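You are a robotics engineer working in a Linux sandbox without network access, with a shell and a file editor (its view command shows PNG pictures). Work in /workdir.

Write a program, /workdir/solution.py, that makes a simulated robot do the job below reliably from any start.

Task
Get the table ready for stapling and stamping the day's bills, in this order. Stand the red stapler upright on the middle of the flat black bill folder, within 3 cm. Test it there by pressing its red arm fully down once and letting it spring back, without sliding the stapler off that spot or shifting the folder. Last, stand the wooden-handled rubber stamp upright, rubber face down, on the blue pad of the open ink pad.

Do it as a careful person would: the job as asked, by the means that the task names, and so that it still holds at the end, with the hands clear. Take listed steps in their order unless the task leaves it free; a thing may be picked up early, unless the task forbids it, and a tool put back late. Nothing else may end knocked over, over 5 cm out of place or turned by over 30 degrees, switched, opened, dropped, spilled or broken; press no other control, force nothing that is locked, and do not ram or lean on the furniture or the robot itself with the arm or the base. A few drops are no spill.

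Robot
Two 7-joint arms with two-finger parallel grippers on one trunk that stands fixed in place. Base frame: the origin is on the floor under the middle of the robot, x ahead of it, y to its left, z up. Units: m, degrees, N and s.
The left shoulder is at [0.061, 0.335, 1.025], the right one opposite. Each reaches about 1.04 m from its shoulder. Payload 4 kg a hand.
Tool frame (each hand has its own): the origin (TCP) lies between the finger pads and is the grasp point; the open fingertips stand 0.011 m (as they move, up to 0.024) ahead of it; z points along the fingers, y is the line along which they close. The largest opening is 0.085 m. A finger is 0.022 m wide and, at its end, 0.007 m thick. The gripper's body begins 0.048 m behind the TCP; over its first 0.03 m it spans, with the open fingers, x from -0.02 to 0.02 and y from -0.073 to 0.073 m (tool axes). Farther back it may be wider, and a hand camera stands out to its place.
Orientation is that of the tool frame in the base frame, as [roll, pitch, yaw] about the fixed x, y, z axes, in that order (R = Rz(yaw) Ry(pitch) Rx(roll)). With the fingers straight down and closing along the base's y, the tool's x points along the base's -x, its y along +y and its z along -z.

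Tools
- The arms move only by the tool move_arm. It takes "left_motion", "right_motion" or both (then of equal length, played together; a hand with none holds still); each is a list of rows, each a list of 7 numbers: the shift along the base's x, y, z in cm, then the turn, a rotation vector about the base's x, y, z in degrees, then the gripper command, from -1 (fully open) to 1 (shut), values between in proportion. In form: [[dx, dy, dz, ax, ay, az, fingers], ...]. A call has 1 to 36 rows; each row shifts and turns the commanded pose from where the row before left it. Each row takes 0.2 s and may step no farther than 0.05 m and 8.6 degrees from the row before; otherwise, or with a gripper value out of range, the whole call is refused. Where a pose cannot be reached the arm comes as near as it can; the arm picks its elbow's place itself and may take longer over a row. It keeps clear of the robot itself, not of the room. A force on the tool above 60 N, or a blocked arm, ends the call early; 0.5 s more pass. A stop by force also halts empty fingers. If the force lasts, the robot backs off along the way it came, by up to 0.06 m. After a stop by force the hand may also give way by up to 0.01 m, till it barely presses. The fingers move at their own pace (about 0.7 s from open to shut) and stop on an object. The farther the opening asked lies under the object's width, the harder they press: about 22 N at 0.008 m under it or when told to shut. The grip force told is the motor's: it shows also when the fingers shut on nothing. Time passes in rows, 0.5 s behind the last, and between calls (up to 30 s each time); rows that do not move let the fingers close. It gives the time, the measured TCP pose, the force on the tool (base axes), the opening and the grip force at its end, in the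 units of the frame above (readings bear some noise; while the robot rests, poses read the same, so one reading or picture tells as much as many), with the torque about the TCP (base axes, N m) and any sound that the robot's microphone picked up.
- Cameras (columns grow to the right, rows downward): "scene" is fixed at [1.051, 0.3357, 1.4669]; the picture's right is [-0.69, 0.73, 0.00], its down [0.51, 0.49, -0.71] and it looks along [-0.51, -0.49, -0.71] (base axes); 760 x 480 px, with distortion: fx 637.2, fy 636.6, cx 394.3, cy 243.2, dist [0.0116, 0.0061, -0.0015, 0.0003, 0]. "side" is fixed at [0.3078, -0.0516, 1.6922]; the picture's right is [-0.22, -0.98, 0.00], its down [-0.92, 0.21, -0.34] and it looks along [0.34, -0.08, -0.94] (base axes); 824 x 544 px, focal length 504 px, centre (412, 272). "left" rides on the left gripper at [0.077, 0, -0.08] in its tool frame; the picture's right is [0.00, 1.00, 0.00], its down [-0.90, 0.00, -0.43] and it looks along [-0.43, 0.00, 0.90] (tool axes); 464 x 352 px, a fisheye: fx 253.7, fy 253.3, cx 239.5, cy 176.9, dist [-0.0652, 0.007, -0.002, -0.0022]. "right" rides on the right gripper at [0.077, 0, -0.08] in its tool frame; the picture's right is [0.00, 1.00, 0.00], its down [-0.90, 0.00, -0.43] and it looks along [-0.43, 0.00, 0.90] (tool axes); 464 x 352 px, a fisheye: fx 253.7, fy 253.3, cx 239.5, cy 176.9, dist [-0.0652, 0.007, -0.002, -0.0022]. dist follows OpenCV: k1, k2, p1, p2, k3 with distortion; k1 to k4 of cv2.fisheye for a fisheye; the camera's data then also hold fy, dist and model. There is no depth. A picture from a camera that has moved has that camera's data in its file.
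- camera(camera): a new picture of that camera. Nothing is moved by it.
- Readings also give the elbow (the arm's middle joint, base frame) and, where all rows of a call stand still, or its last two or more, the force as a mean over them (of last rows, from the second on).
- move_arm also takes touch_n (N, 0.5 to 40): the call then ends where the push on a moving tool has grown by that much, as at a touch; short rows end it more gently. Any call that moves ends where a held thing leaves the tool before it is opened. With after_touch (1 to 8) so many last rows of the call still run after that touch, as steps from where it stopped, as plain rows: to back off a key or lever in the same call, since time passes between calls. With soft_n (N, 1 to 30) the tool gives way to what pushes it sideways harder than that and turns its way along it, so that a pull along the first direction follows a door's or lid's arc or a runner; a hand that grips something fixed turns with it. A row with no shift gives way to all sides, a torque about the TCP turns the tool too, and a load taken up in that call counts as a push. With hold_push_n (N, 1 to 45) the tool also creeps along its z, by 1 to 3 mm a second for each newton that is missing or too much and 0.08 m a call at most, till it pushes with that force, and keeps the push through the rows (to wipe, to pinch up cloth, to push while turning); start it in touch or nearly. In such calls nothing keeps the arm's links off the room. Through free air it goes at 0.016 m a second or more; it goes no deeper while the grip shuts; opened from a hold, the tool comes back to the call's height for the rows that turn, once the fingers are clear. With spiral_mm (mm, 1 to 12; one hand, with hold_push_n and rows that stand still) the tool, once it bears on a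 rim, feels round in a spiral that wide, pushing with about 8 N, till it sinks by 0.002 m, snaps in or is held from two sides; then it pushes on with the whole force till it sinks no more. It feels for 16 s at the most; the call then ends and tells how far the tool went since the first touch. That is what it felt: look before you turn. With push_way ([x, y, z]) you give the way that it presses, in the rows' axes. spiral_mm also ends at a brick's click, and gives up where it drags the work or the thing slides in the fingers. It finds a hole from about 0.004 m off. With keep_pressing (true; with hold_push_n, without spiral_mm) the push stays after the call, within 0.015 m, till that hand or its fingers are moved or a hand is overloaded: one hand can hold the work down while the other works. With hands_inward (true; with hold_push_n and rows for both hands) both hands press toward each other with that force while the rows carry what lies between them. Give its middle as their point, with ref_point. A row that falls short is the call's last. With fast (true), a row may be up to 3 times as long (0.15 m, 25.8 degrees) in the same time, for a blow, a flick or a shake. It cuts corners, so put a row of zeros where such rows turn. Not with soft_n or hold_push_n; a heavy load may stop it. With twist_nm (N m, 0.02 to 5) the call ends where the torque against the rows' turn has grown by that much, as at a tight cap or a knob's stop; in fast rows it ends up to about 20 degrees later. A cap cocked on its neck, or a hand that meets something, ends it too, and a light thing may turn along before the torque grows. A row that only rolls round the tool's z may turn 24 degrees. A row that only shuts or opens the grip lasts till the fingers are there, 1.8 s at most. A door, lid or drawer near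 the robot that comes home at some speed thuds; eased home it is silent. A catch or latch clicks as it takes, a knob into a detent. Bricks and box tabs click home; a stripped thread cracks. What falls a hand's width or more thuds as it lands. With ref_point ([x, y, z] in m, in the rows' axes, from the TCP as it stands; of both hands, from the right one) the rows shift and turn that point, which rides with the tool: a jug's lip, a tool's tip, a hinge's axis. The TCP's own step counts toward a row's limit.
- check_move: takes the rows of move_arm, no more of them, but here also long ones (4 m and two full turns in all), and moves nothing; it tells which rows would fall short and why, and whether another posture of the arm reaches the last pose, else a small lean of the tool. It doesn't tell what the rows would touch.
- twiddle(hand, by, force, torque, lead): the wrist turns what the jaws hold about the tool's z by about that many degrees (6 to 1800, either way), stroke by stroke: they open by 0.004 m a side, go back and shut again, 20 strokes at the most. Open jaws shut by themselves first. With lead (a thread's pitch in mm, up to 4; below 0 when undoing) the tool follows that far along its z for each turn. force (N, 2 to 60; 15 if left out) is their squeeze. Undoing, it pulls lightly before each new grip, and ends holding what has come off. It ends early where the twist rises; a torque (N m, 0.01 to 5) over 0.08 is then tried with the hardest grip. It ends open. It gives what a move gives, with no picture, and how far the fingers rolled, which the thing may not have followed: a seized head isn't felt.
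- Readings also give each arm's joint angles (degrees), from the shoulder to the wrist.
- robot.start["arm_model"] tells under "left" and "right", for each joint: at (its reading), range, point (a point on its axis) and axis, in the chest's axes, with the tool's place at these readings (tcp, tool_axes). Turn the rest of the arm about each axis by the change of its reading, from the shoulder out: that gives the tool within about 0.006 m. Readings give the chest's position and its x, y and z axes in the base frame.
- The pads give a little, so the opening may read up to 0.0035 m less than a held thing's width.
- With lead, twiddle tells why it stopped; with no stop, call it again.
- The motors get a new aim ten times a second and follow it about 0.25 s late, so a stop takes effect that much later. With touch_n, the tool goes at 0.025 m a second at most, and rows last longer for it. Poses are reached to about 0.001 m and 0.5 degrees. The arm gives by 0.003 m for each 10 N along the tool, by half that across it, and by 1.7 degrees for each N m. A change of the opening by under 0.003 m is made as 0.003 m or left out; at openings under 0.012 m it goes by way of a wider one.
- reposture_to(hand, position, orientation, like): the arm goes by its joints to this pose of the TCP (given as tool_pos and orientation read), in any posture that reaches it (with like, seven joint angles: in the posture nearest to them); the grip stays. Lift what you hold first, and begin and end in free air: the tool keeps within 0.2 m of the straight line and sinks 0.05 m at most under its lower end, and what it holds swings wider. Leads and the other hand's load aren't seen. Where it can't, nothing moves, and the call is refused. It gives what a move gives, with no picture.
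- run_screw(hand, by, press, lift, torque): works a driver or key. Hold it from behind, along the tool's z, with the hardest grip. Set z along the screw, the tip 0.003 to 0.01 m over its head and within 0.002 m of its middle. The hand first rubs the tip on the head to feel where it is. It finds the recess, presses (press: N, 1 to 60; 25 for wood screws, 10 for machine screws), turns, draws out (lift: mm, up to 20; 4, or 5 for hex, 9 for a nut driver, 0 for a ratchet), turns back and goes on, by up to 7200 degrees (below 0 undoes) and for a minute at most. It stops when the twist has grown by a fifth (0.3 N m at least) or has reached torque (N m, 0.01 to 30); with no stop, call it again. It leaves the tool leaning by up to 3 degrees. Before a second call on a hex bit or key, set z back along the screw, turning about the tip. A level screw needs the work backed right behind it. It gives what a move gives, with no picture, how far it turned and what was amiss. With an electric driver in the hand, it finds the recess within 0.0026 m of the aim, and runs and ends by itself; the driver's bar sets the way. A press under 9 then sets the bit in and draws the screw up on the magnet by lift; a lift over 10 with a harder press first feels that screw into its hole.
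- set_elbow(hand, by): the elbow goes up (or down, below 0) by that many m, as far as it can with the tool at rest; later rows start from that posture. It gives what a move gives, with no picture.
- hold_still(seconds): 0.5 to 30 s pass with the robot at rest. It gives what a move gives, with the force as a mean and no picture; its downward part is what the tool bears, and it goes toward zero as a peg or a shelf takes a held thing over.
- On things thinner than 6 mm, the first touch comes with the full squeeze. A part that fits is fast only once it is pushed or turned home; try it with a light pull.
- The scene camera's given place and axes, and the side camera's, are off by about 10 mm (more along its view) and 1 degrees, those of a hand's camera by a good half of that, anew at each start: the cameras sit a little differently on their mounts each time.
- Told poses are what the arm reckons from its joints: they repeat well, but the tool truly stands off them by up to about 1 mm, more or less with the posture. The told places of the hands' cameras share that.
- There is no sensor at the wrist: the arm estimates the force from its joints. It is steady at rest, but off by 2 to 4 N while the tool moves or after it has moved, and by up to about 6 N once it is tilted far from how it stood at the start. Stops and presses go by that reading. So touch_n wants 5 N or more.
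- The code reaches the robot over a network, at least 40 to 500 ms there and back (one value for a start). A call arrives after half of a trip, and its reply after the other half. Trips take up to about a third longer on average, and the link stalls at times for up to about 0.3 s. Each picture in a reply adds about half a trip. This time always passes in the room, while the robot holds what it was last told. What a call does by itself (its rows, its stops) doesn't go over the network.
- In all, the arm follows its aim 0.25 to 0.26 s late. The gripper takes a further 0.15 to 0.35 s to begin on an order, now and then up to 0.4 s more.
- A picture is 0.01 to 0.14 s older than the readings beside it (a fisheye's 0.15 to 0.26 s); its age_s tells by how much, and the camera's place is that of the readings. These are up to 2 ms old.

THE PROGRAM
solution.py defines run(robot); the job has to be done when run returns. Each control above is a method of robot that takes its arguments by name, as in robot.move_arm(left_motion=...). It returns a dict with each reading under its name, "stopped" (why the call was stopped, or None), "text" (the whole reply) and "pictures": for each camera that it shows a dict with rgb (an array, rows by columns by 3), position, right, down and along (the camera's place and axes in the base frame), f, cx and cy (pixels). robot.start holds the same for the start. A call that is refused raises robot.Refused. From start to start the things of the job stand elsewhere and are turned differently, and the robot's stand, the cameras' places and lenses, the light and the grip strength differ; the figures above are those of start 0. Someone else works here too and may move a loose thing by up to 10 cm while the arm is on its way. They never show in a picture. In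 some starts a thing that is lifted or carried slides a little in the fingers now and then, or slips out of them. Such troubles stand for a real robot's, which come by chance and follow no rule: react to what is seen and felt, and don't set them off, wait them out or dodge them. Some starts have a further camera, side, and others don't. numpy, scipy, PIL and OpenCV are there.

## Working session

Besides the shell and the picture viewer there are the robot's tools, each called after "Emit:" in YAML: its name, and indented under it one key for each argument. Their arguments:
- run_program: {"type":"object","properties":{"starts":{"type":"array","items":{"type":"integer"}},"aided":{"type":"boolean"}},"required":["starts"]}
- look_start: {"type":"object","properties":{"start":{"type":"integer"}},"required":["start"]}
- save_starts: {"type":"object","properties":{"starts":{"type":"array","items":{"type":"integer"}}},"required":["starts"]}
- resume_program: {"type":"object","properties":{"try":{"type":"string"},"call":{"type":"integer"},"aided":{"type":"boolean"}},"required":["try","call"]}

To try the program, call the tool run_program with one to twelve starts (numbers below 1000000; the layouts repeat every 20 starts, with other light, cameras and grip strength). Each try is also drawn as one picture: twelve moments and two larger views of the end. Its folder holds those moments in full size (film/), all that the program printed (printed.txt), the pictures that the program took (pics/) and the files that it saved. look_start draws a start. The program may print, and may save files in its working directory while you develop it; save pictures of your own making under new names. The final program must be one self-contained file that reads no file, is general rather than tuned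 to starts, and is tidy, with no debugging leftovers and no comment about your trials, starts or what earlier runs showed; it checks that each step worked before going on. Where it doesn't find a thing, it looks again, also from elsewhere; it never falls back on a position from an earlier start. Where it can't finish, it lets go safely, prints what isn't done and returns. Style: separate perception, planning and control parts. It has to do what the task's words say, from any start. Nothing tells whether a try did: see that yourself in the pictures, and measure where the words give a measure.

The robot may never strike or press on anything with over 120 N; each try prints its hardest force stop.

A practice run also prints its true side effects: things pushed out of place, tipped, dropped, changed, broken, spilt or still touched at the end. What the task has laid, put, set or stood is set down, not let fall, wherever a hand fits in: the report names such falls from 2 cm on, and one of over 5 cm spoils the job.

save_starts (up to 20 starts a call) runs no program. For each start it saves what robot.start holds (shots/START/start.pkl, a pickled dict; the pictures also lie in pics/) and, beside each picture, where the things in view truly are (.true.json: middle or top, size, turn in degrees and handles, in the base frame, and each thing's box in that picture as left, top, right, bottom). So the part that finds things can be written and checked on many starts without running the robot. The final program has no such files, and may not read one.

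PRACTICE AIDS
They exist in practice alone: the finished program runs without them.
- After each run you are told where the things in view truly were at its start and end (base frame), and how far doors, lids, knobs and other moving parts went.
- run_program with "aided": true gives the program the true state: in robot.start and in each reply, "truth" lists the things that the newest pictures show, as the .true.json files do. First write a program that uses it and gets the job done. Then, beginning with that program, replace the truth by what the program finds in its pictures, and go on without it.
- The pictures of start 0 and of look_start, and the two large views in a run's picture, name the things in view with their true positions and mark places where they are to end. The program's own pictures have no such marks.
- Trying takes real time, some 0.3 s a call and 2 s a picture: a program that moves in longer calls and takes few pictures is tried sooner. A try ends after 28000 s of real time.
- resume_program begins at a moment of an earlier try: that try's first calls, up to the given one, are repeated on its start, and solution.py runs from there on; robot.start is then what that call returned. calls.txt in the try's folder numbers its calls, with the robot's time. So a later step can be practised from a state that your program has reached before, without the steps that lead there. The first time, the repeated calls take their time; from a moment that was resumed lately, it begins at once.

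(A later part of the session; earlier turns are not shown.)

View /workdir/my/scene_0.png

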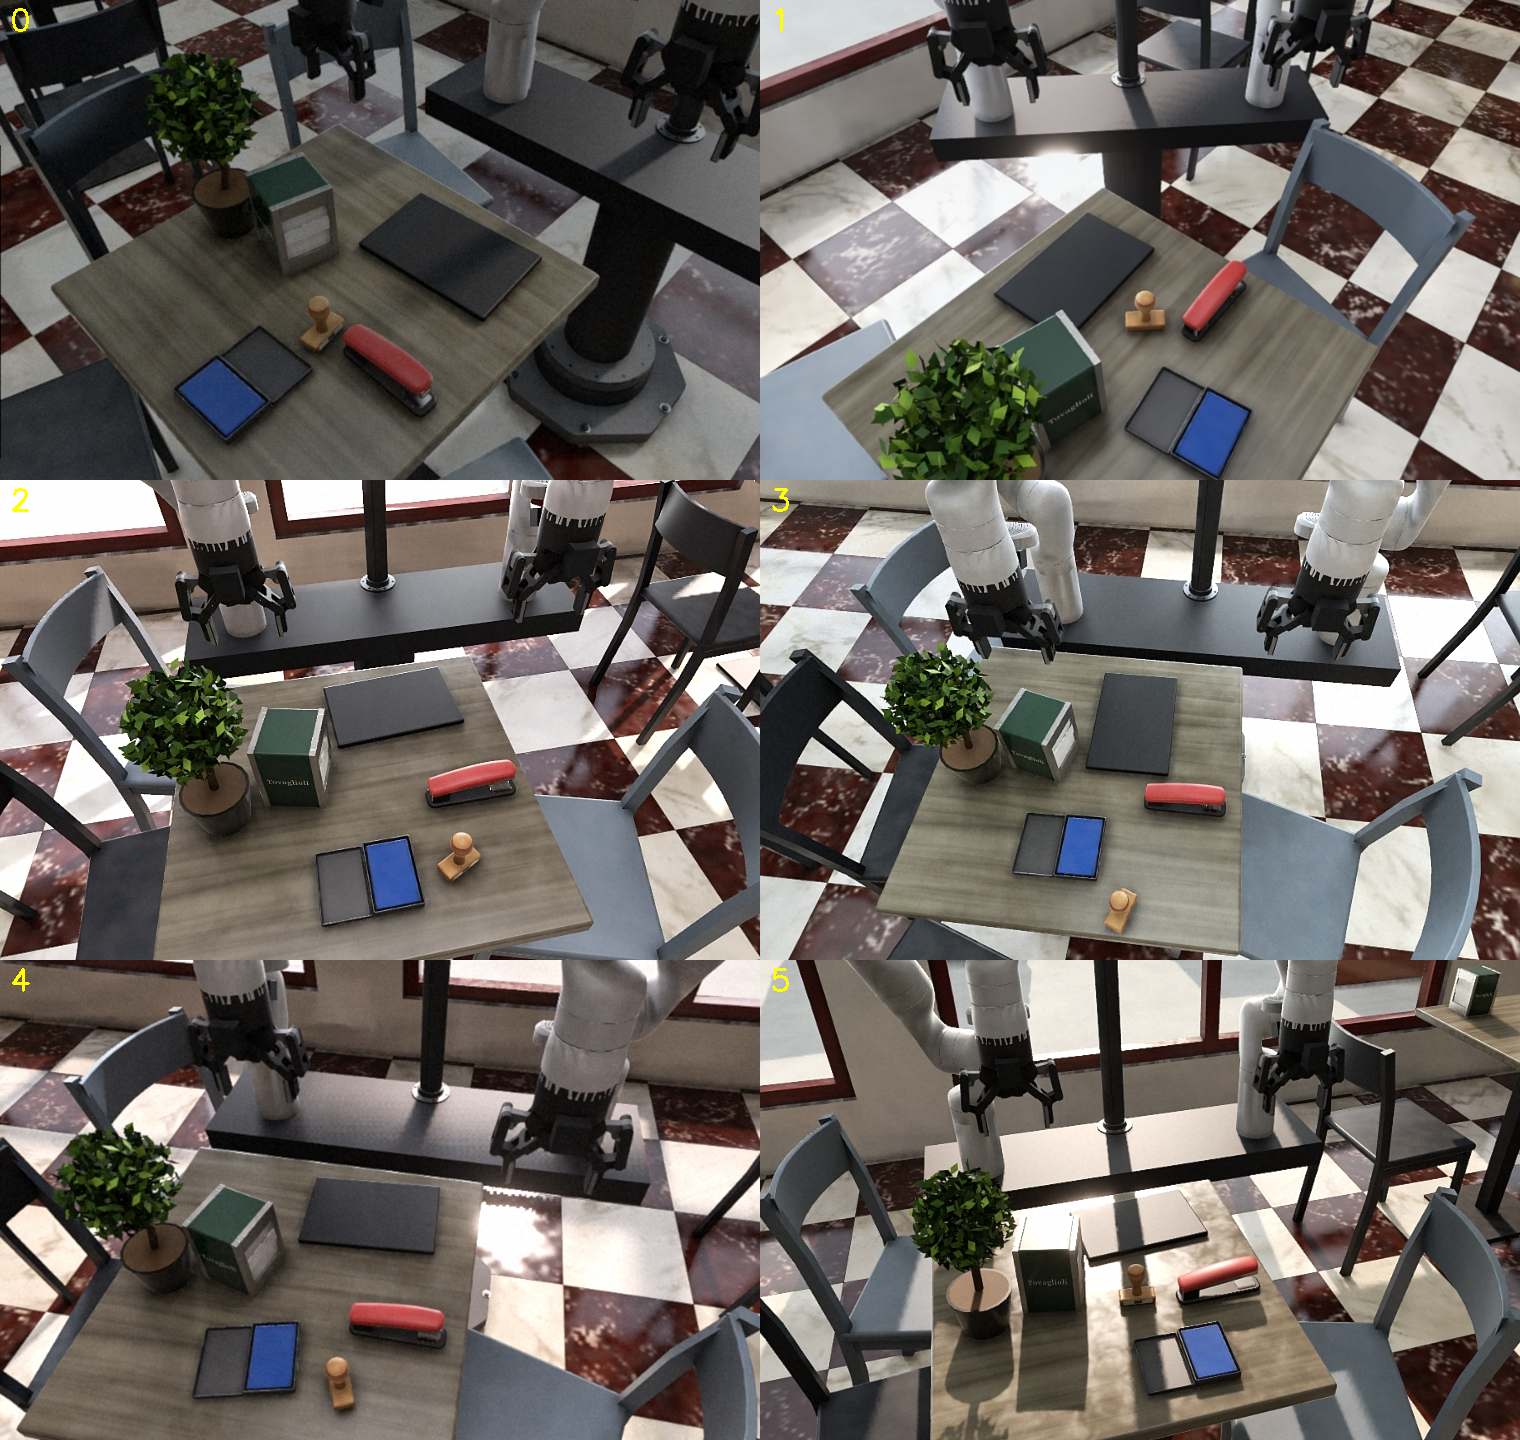

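View /workdir/my/scene_6.png

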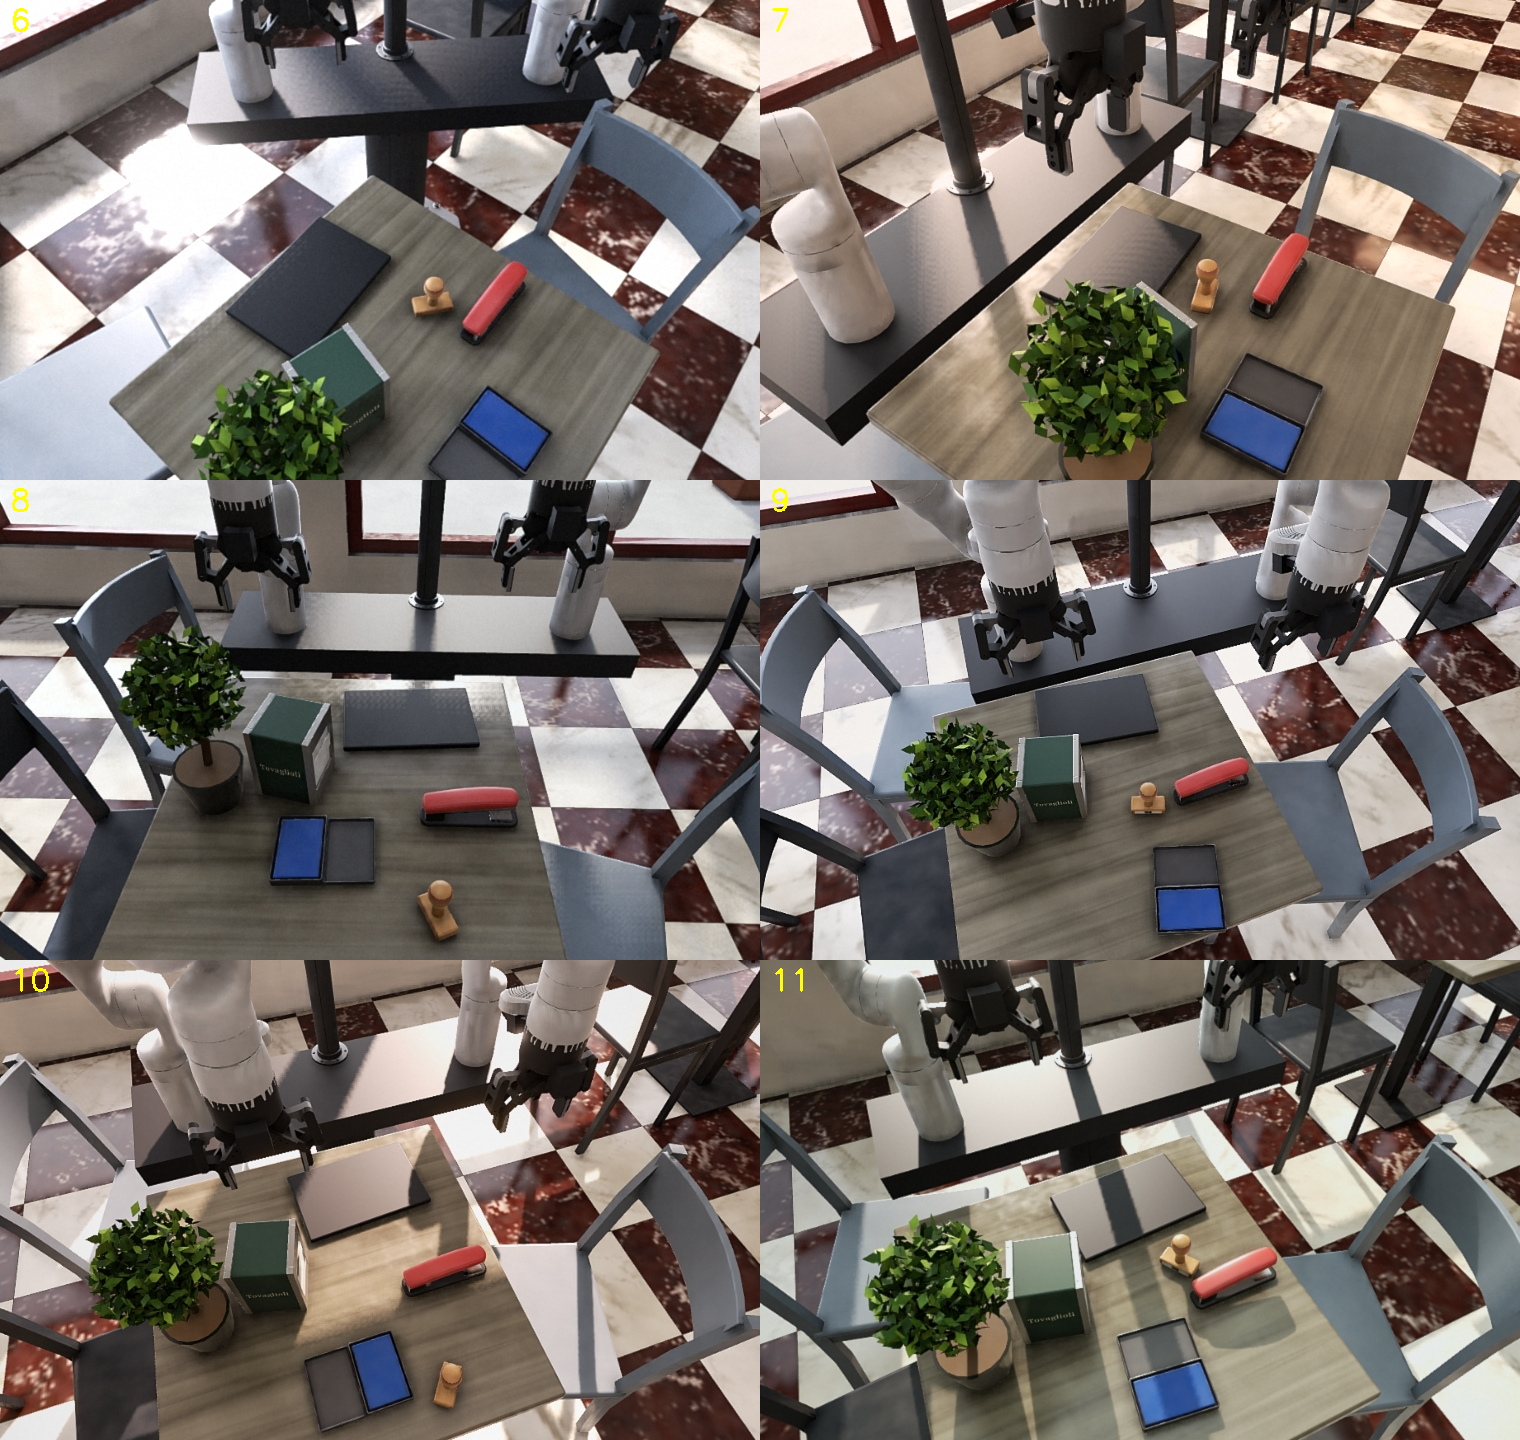

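View /workdir/my/scene_12.png

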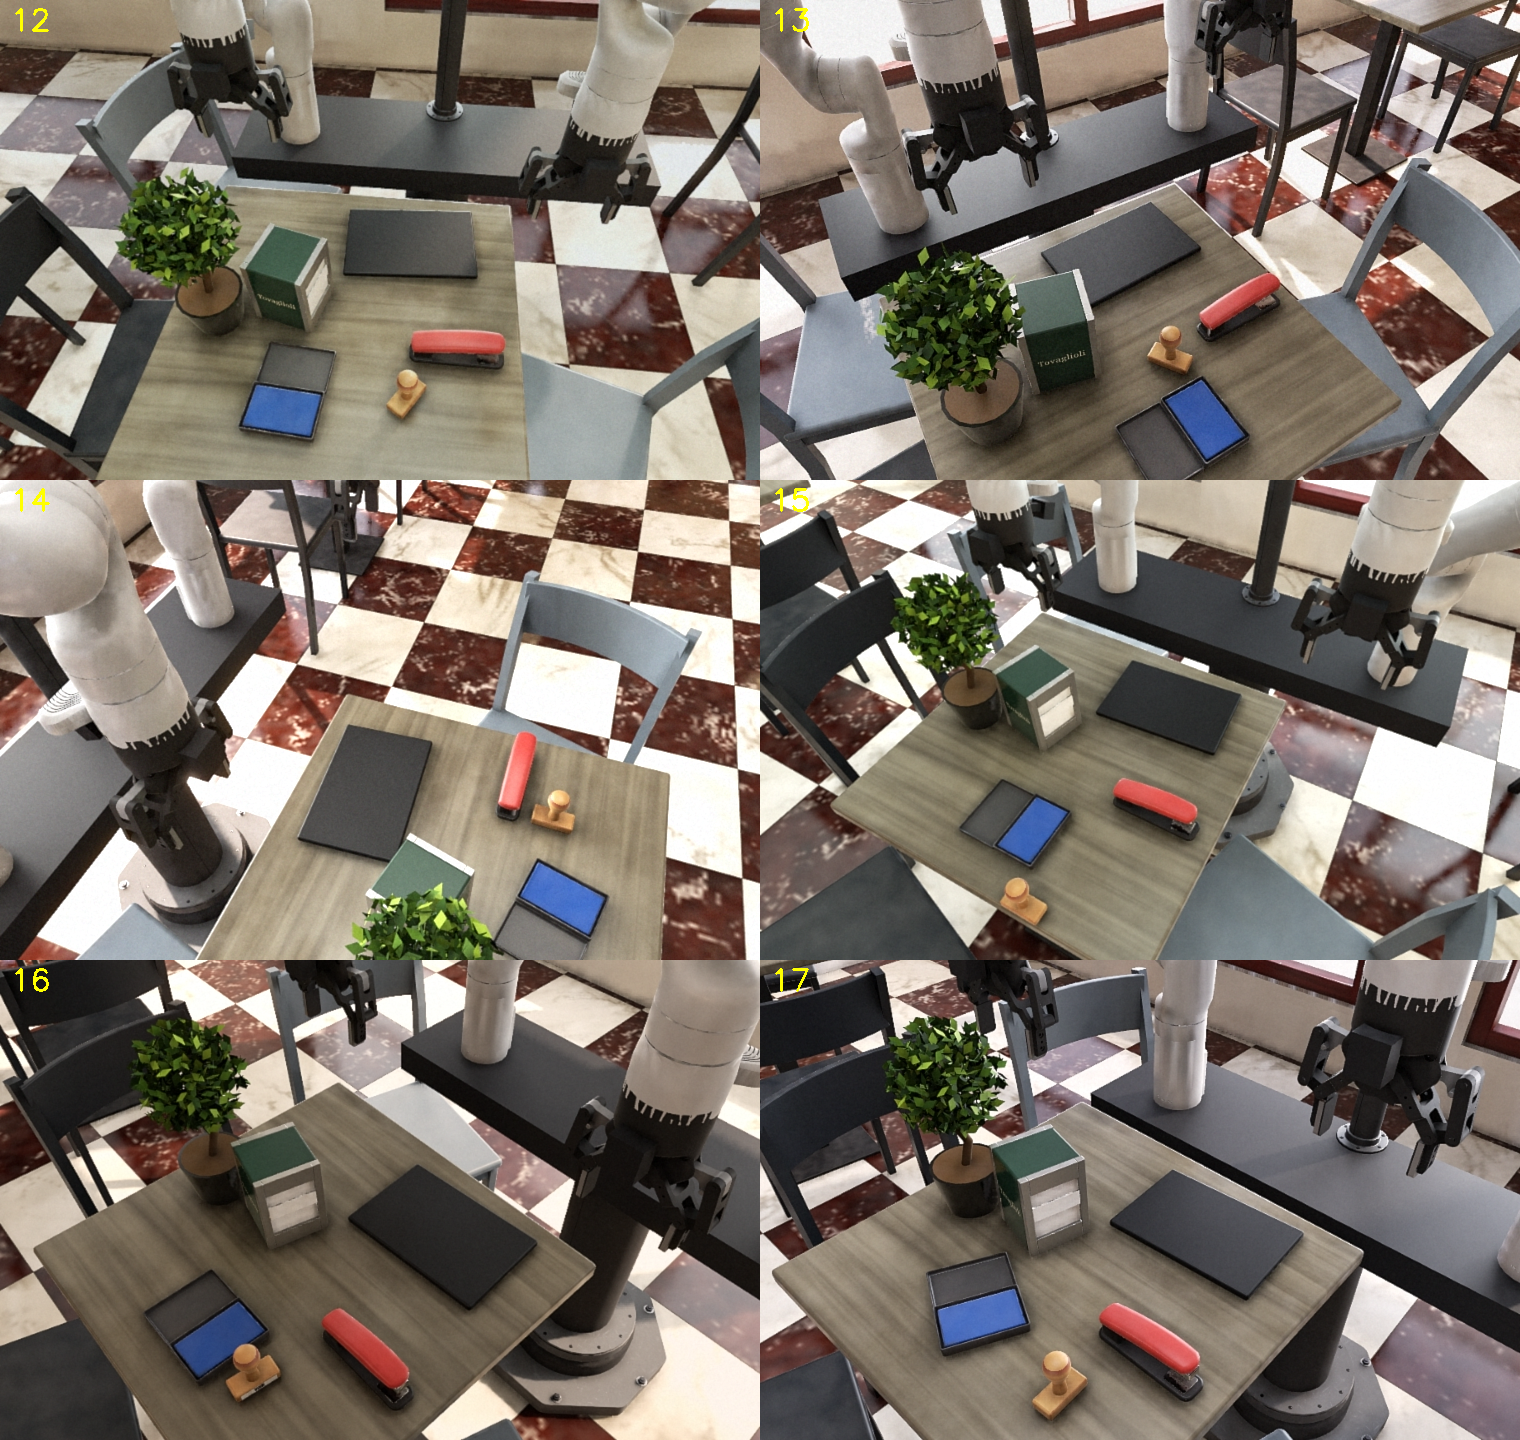

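View /workdir/my/side_6.png

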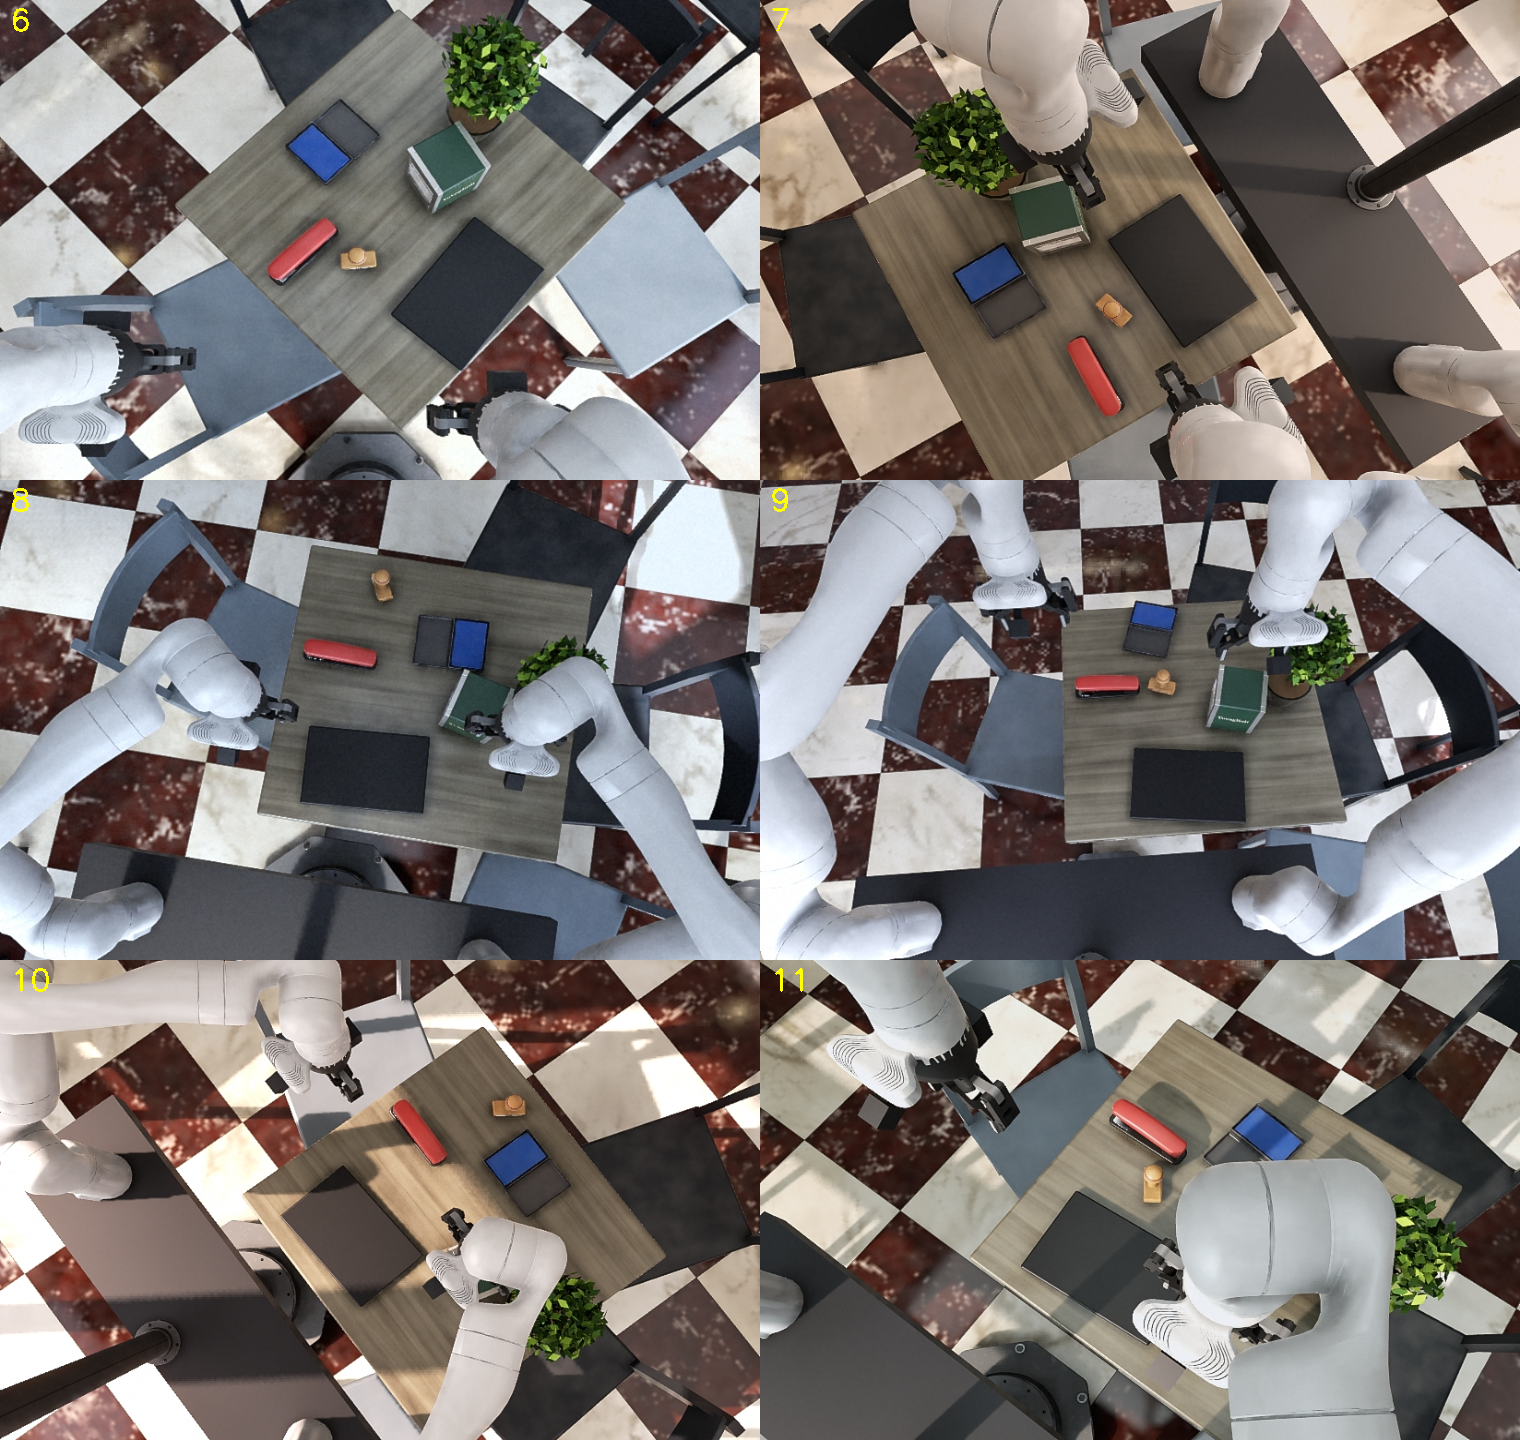

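```bash
cd /workdir; python3 -c "
import pickle,numpy as np,cv2
for cam in ['left']:
    ims=[]
    for i in range(20):
        s=pickle.load(open(f'shots/{i}/start.pkl','rb'))
        p=s['pictures'][cam]
        print(i,p['rgb'].shape,p['f'],p['cx'],p['cy'],p.get('dist'),p.get('model'),p['position']-s['left_tool_pos'],p['along'], s['pictures']['scene']['rgb'].shape, s['pictures']['side']['rgb'].shape, s['pictures']['side']['position'])
        im=p['rgb'][:,:,::-1].copy()
        im=cv2.resize(im,(371,282))
        cv2.putText(im,str(i),(10,30),0,1,(0,255,255),2)
        ims.append(im)
    cv2.imwrite(f'my/{cam}_all.png',np.vstack([np.hstack(ims[k:k+4]) for k in range(0,20,4)]))
"
```

```text
0 (352, 464, 3) 253.7 239.5 176.9 [-0.0652  0.007  -0.002  -0.0022] fisheye [-0.0773  0.0014  0.0799] [ 4.311e-01  7.000e-04 -9.023e-01] (480, 760, 3) (544, 824, 3) [ 0.3078 -0.0516  1.6922]
1 (352, 464, 3) 253.7 239.5 176.9 [-0.0652  0.007  -0.002  -0.0022] fisheye [-0.0772  0.0015  0.0797] [ 0.4272 -0.     -0.9041] (480, 760, 3) (544, 824, 3) [ 0.5899 -0.0961  1.7147]
2 (352, 464, 3) 253.7 239.5 176.9 [-0.0652  0.007  -0.002  -0.0022] fisheye [-0.0773  0.0017  0.0797] [ 0.4299 -0.0019 -0.9028] (480, 760, 3) (544, 824, 3) [0.4184 0.1138 1.7121]
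3 (352, 464, 3) 253.7 239.5 176.9 [-0.0652  0.007  -0.002  -0.0022] fisheye [-0.0771  0.0016  0.0797] [ 4.315e-01 -1.000e-04 -9.021e-01] (480, 760, 3) (544, 824, 3) [0.2189 0.0162 1.6688]
4 (352, 464, 3) 253.7 239.5 176.9 [-0.0652  0.007  -0.002  -0.0022] fisheye [-0.0774  0.0015  0.0795] [ 0.4316 -0.0026 -0.9021] (480, 760, 3) (544, 824, 3) [0.2012 0.1101 1.6948]
5 (352, 464, 3) 253.7 239.5 176.9 [-0.0652  0.007  -0.002  -0.0022] fisheye [-0.0772  0.0016  0.0797] [ 4.320e-01 -5.000e-04 -9.019e-01] (480, 760, 3) (544, 824, 3) [ 0.5533 -0.1167  1.7271]
6 (352, 464, 3) 253.7 239.5 176.9 [-0.0652  0.007  -0.002  -0.0022] fisheye [-0.0773  0.0018  0.0796] [ 0.4333 -0.002  -0.9012] (480, 760, 3) (544, 824, 3) [ 0.5206 -0.0505  1.7375]
7 (352, 464, 3) 253.7 239.5 176.9 [-0.0652  0.007  -0.002  -0.0022] fisheye [-0.0769  0.0016  0.0798] [ 4.304e-01 -5.000e-04 -9.026e-01] (480, 760, 3) (544, 824, 3) [0.4374 0.0033 1.727 ]
8 (352, 464, 3) 253.7 239.5 176.9 [-0.0652  0.007  -0.002  -0.0022] fisheye [-0.0769  0.002   0.08  ] [ 0.4265 -0.004  -0.9045] (480, 760, 3) (544, 824, 3) [ 0.304  -0.0931  2.064 ]
9 (352, 464, 3) 253.7 239.5 176.9 [-0.0652  0.007  -0.002  -0.0022] fisheye [-0.0772  0.0014  0.0796] [ 4.307e-01 -6.000e-04 -9.025e-01] (480, 760, 3) (544, 824, 3) [ 0.1127 -0.1138  1.7046]
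10 (352, 464, 3) 253.7 239.5 176.9 [-0.0652  0.007  -0.002  -0.0022] fisheye [-0.0762  0.0015  0.0766] [ 0.4315  0.0019 -0.9021] (480, 760, 3) (544, 824, 3) [ 0.4091 -0.0944  2.0684]
11 (352, 464, 3) 253.7 239.5 176.9 [-0.0652  0.007  -0.002  -0.0022] fisheye [-0.0772  0.0015  0.0797] [ 0.4287  0.0015 -0.9034] (480, 760, 3) (544, 824, 3) [ 0.3021 -0.2038  1.6871]
12 (352, 464, 3) 253.7 239.5 176.9 [-0.0652  0.007  -0.002  -0.0022] fisheye [-0.0772  0.0014  0.0799] [ 4.286e-01  6.000e-04 -9.035e-01] (480, 760, 3) (544, 824, 3) [ 0.2979 -0.0649  1.7228]
13 (352, 464, 3) 253.7 239.5 176.9 [-0.0652  0.007  -0.002  -0.0022] fisheye [-0.0771  0.0016  0.0797] [ 4.308e-01 -4.000e-04 -9.024e-01] (480, 760, 3) (544, 824, 3) [0.5523 0.0973 1.7108]
14 (352, 464, 3) 253.7 239.5 176.9 [-0.0652  0.007  -0.002  -0.0022] fisheye [-0.0774  0.0014  0.0798] [ 0.4314 -0.0011 -0.9021] (480, 760, 3) (544, 824, 3) [0.7165 0.0883 1.7229]
15 (352, 464, 3) 253.7 239.5 176.9 [-0.0652  0.007  -0.002  -0.0022] fisheye [-0.0774  0.0015  0.0794] [ 0.4323 -0.     -0.9017] (480, 760, 3) (544, 824, 3) [0.4422 0.1857 1.7206]
16 (352, 464, 3) 253.7 239.5 176.9 [-0.0652  0.007  -0.002  -0.0022] fisheye [-0.0772  0.0015  0.0797] [ 0.4299  0.0014 -0.9029] (480, 760, 3) (544, 824, 3) [ 0.2625 -0.039   1.6883]
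17 (352, 464, 3) 253.7 239.5 176.9 [-0.0652  0.007  -0.002  -0.0022] fisheye [-0.0772  0.0014  0.0798] [ 4.300e-01 -2.000e-04 -9.029e-01] (480, 760, 3) (544, 824, 3) [0.4154 0.124  1.7191]
18 (352, 464, 3) 253.7 239.5 176.9 [-0.0652  0.007  -0.002  -0.0022] fisheye [-0.0773  0.0016  0.08  ] [ 0.4303 -0.0027 -0.9027] (480, 760, 3) (544, 824, 3) [ 0.1687 -0.1033  1.6682]
19 (352, 464, 3) 253.7 239.5 176.9 [-0.0652  0.007  -0.002  -0.0022] fisheye [-0.0772  0.0016  0.0797] [ 4.311e-01 -7.000e-04 -9.023e-01] (480, 760, 3) (544, 824, 3) [ 0.2502 -0.0767  1.713 ]
```

View /workdir/my/left_all.png

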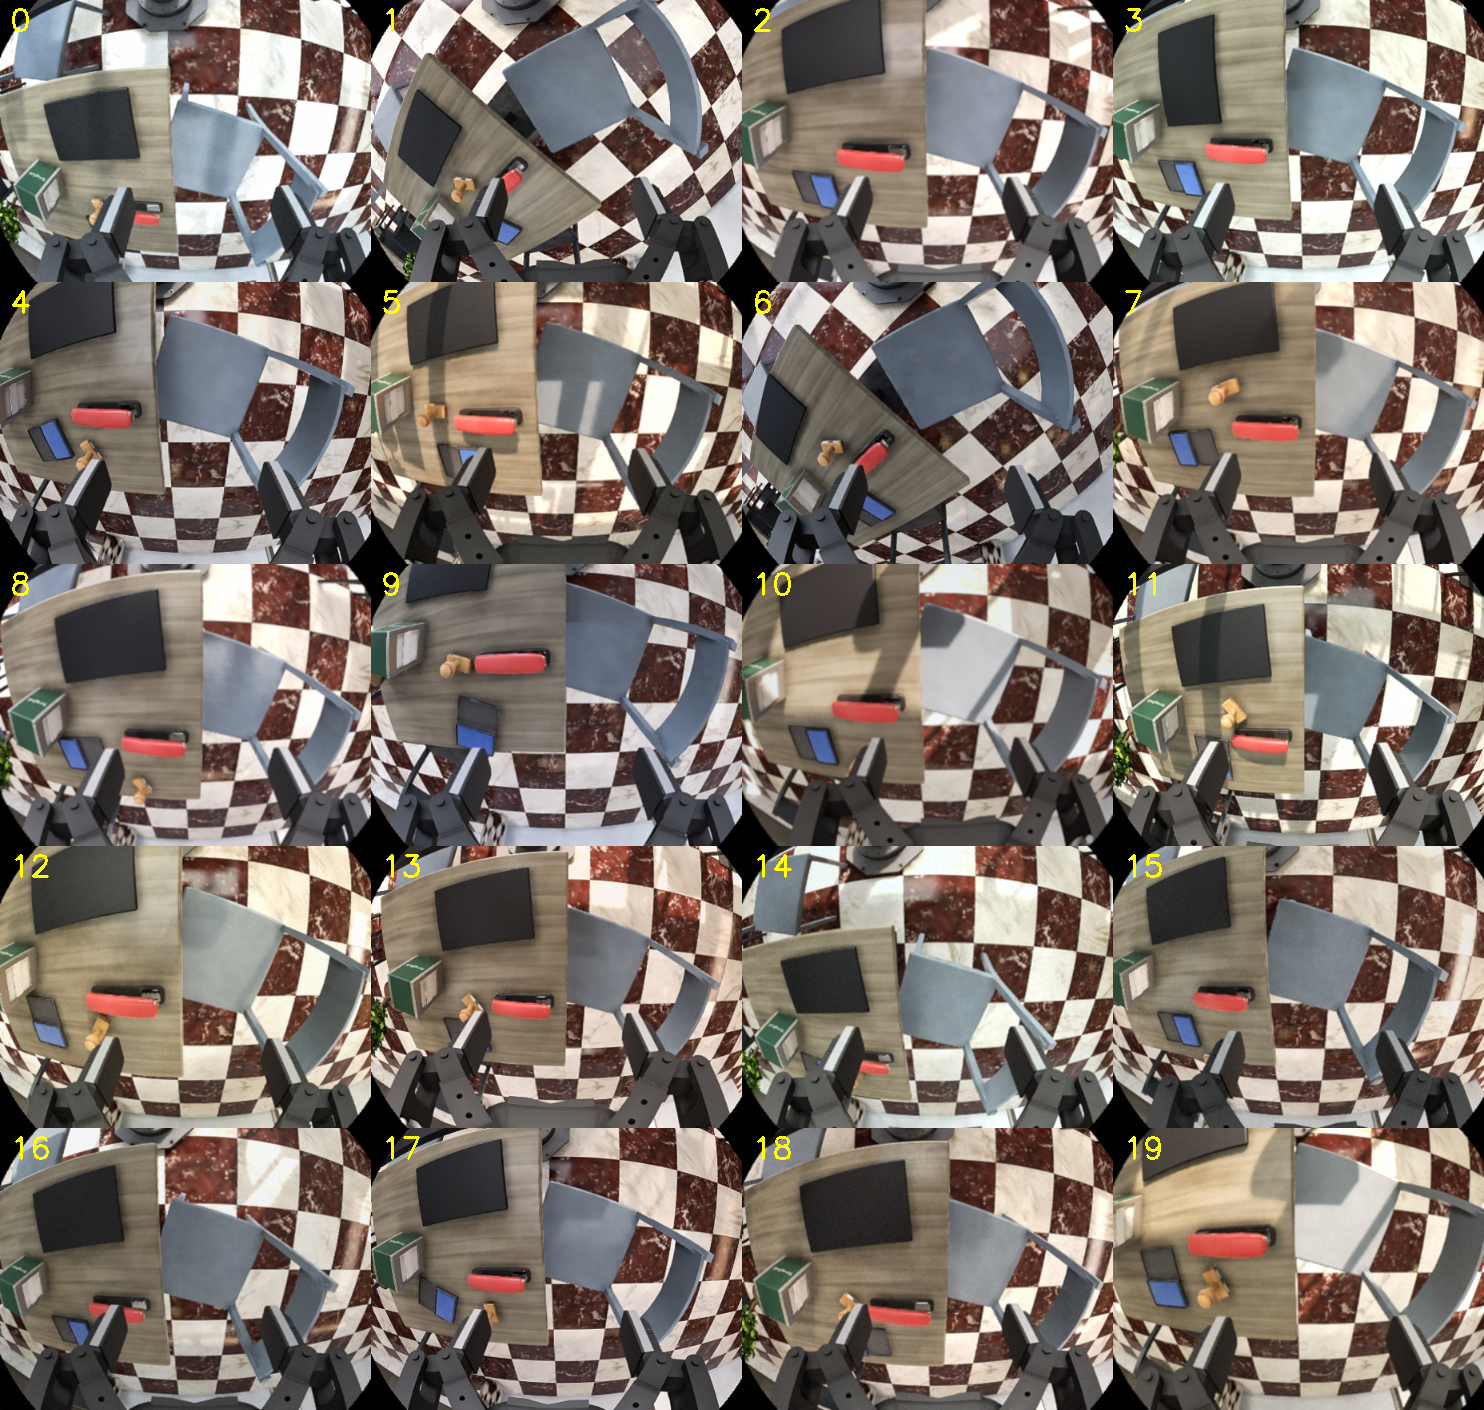

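```bash
cd /workdir; cat > solution.py <<'E'
import numpy as np, pickle
from scipy.spatial.transform import Rotation as Rot

def pose(r,h):
    return np.array(r[h+'_tool_pos']), Rot.from_euler('xyz',r[h+'_orientation'],degrees=True).as_matrix()
def frame(yaw,tilt=0):
    return Rot.from_euler('z',yaw,degrees=True).as_matrix()@Rot.from_euler('y',-tilt,degrees=True).as_matrix()@np.diag([-1.,1,-1])
def run(robot):
    st={'r':robot.start}
    log=[]
    def go(h,p,R,g,step=.04,**kw):
        p0,R0=pose(st['r'],h)
        d=np.array(p)-p0; w=Rot.from_matrix(R@R0.T).as_rotvec(degrees=True)
        n=int(max(1,np.ceil(np.linalg.norm(d)/step),np.ceil(np.linalg.norm(w)/8)))
        rows=[[*(d/n*100),*(w/n),g]]*n
        r=robot.move_arm(**{h+'_motion':[list(map(float,x)) for x in rows]},**kw)
        st['r']=r
        print('GO',np.round(p,3),n,'pics',list(r['pictures']));print(r['text'])
        return r
    def pic(c):
        r=robot.camera(camera=c); log.append(r); return r
    T={}
    for t in robot.start['truth']:
        T[t['name']+('_top' if 'top' in t else '')]=t
    print(T)
    s=np.array(T['stapler']['centre']); m=np.array(T['rubber stamp']['centre']); f=np.array(T['bill folder']['centre'])
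    go('left',s+[0,0,.15],frame(0),-1); r=pic('left'); print(r.keys(), r['text'])
    print(robot.check_move(left_motion=[[30,0,0,0,0,0,-1],[10,0,0,0,0,0,-1]]))
    go('left',s+[-.08,0,.08],frame(0),-1); pic('left')
    go('left',s+[-.04,0,.10],frame(0,20),-1); pic('left')
    go('left',s+[0,0,.10],frame(0),-1); pic('left')
    go('left',s+[0,0,.10],frame(90),-1); pic('left')
    go('left',m+[0,0,.10],frame(0,10),-1); pic('left')
    go('left',m+[-.01,0,.07],frame(0,30),-1); pic('left')
    go('left',s+[0,0,.10],frame(0),-1)
    go('left',s+[0,0,.005],frame(0),-1,step=.02); pic('left')
    go('left',s+[0,0,.005],frame(0),1); pic('left'); pic('scene')
    go('left',s+[0,0,.045],frame(0),1,step=.02); pic('left')
    go('left',[f[0],f[1],s[2]+.045],frame(0),1,step=.03); pic('left')
    go('left',[f[0],f[1],s[2]+.0],frame(0),1,step=.004,touch_n=6); pic('left')
    p,R=pose(st['r'],'left')
    go('left',p,R,-1)
    go('left',p+[0,0,.08],R,-1); pic('left')
    go('left',p+[0,0.045,.08],R,1); go('left',p+[0,0.045,.08],R,1);pic('left')
    go('left',p+[0,0.045,.0],R,1,step=.004,touch_n=5);pic('left')
    for i in range(14):
        q,_=pose(st['r'],'left')
        r=robot.move_arm(left_motion=[[0,0,-.2,0,0,0,1],[0,0,0,0,0,0,1],[0,0,0,0,0,0,1],[0,0,0,0,0,0,1]]); st['r']=r
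        print('PRESS',r['left_tool_pos'],r['left_contact_force'],r['left_torque'],r['stopped'],[(t['now'],t['handles']) for t in r.get('truth',[]) if t['name']=='stapler arm'], r['text'].split('chest axes')[-1])
        if abs(r['left_contact_force'][2])>50: break
    pic('left');pic('scene')
    go('left',p+[0,0.045,.08],R,1,step=.01);pic('left')
    pickle.dump(log,open('log.pkl','wb'))
E
```

```text
(no output)
```

Emit:
run_program:
  starts: [2]
  aided: true

```text
start 2: the program crashed; ended at 28 s after 26 calls; force stops 1, the hardest at 90 N; side effects: stapler tipped; picture: runs/002_start2/film.png
truly, at the start (base frame, m): stapler middle [0.626, 0.04, 0.766], turned -90.0 degrees; bill folder middle [0.401, -0.05, 0.756], turned -176.0 degrees; stapler arm middle [0.626, 0.038, 0.791], turned to -0.0 degrees (shut 0.0, open 9.0); rubber stamp middle [0.747, -0.015, 0.789], turned 117.0 degrees; ink pad top [0.746, -0.114, 0.764], turned 180.0 degrees; small potted tree middle [0.591, -0.355, 0.892], turned 180.0 degrees; napkin dispenser middle [0.551, -0.235, 0.817], turned 166.0 degrees; ink pad middle [0.746, -0.15, 0.758], turned 180.0 degrees
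truly, at the end (base frame, m): stapler middle [0.647, 0.033, 0.769], turned -123.0 degrees; bill folder middle [0.401, -0.05, 0.756], turned -176.0 degrees; stapler arm middle [0.625, 0.046, 0.768], turned to -0.0 degrees (shut 0.0, open 9.0); rubber stamp middle [0.747, -0.015, 0.789], turned 117.0 degrees; ink pad top [0.746, -0.114, 0.764], turned 180.0 degrees; small potted tree middle [0.591, -0.355, 0.892], turned 180.0 degrees; napkin dispenser middle [0.551, -0.235, 0.817], turned 166.0 degrees; ink pad middle [0.746, -0.15, 0.758], turned 180.0 degrees
truly, parts that move: stapler arm turns from 0 (shut) to 9 (open) degrees: -0 at the start, -0 to 9 on the way, -0 at the end
rientation: [-179.4, 0.6, 179.9]
left_contact_force: [-6.1, 9.4, 29.7]
left_torque: [0.17, 0.09, 0.04]
left_width: 0.0324
left_grasp_force: 13.3
left_joint angles: [17.9, 58.3, -21.7, 57.2, 19.8, 66.8, 142.6]
left_elbow: [0.4011, 0.2259, 1.2479]
right_tool_pos: [0.4738, -0.2654, 1.0164]
right_orientation: [180.0, 0.1, 179.9]
right_contact_force: [-0.2, 0.8, 0.2]
right_torque: [-0.12, -0.03, -0.02]
right_width: 0.0853
right_grasp_force: 0.1
right_joint angles: [-37.0, 39.0, -80.6, 90.6, 38.6, 83.6, 133.8]
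right_elbow: [0.261, -0.4949, 1.356]
left joints allow a turn about the tool's z of: [40.0, -360.0]
chest position: [-0.0007, 0.0002, 1.0248]
chest axes: [[1.0, 0.0, 0.0008], [0.0, 1.0, -0.0001], [-0.0008, 0.0001, 1.0]]
stops so far: 1, the hardest at 90 N
GO [ 0.401 -0.05   0.811] 9 pics []
t: 27.3
left_tool_pos: [0.5762, 0.0163, 0.7983]
left_orientation: [-179.0, -0.5, 179.5]
left_contact_force: [-0.2, -0.8, -1.4]
left_torque: [0.25, 0.15, 0.1]
left_width: 0.0
left_grasp_force: 23.4
left_joint angles: [20.2, 55.7, -22.2, 68.3, 19.9, 59.5, 137.0]
left_elbow: [0.387, 0.2159, 1.264]
right_tool_pos: [0.4744, -0.2652, 1.0156]
right_orientation: [179.9, 0.0, 179.9]
right_contact_force: [-0.4, 1.1, -0.1]
right_torque: [-0.18, 0.01, -0.08]
right_width: 0.0853
right_grasp_force: 0.1
right_joint angles: [-37.0, 39.0, -80.6, 90.6, 38.6, 83.6, 133.8]
right_elbow: [0.261, -0.4949, 1.356]
left joints allow a turn about the tool's z of: [50.0, -360.0]
chest position: [0.0, 0.0001, 1.0248]
chest axes: [[1.0, 0.0, 0.0], [0.0, 1.0, 0.0], [0.0, 0.0, 1.0]]
stops so far: 1, the hardest at 90 N
stopped in row 3 (left hand): the held thing left the tool; the commanded pose is now the measured one
Traceback (most recent call last):
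  File "solution.py", line 40, in run
    go('left',[f[0],f[1],s[2]+.0],frame(0),1,step=.004,touch_n=6); pic('left')
    ~~^^^^^^^^^^^^^^^^^^^^^^^^^^^^^^^^^^^^^^^^^^^^^^^^^^^^^^^^^^^
  File "solution.py", line 16, in go
    r=robot.move_arm(**{h+'_motion':[list(map(float,x)) for x in rows]},**kw)
Refused: the rows must be a list of 1 to 36 entries
```

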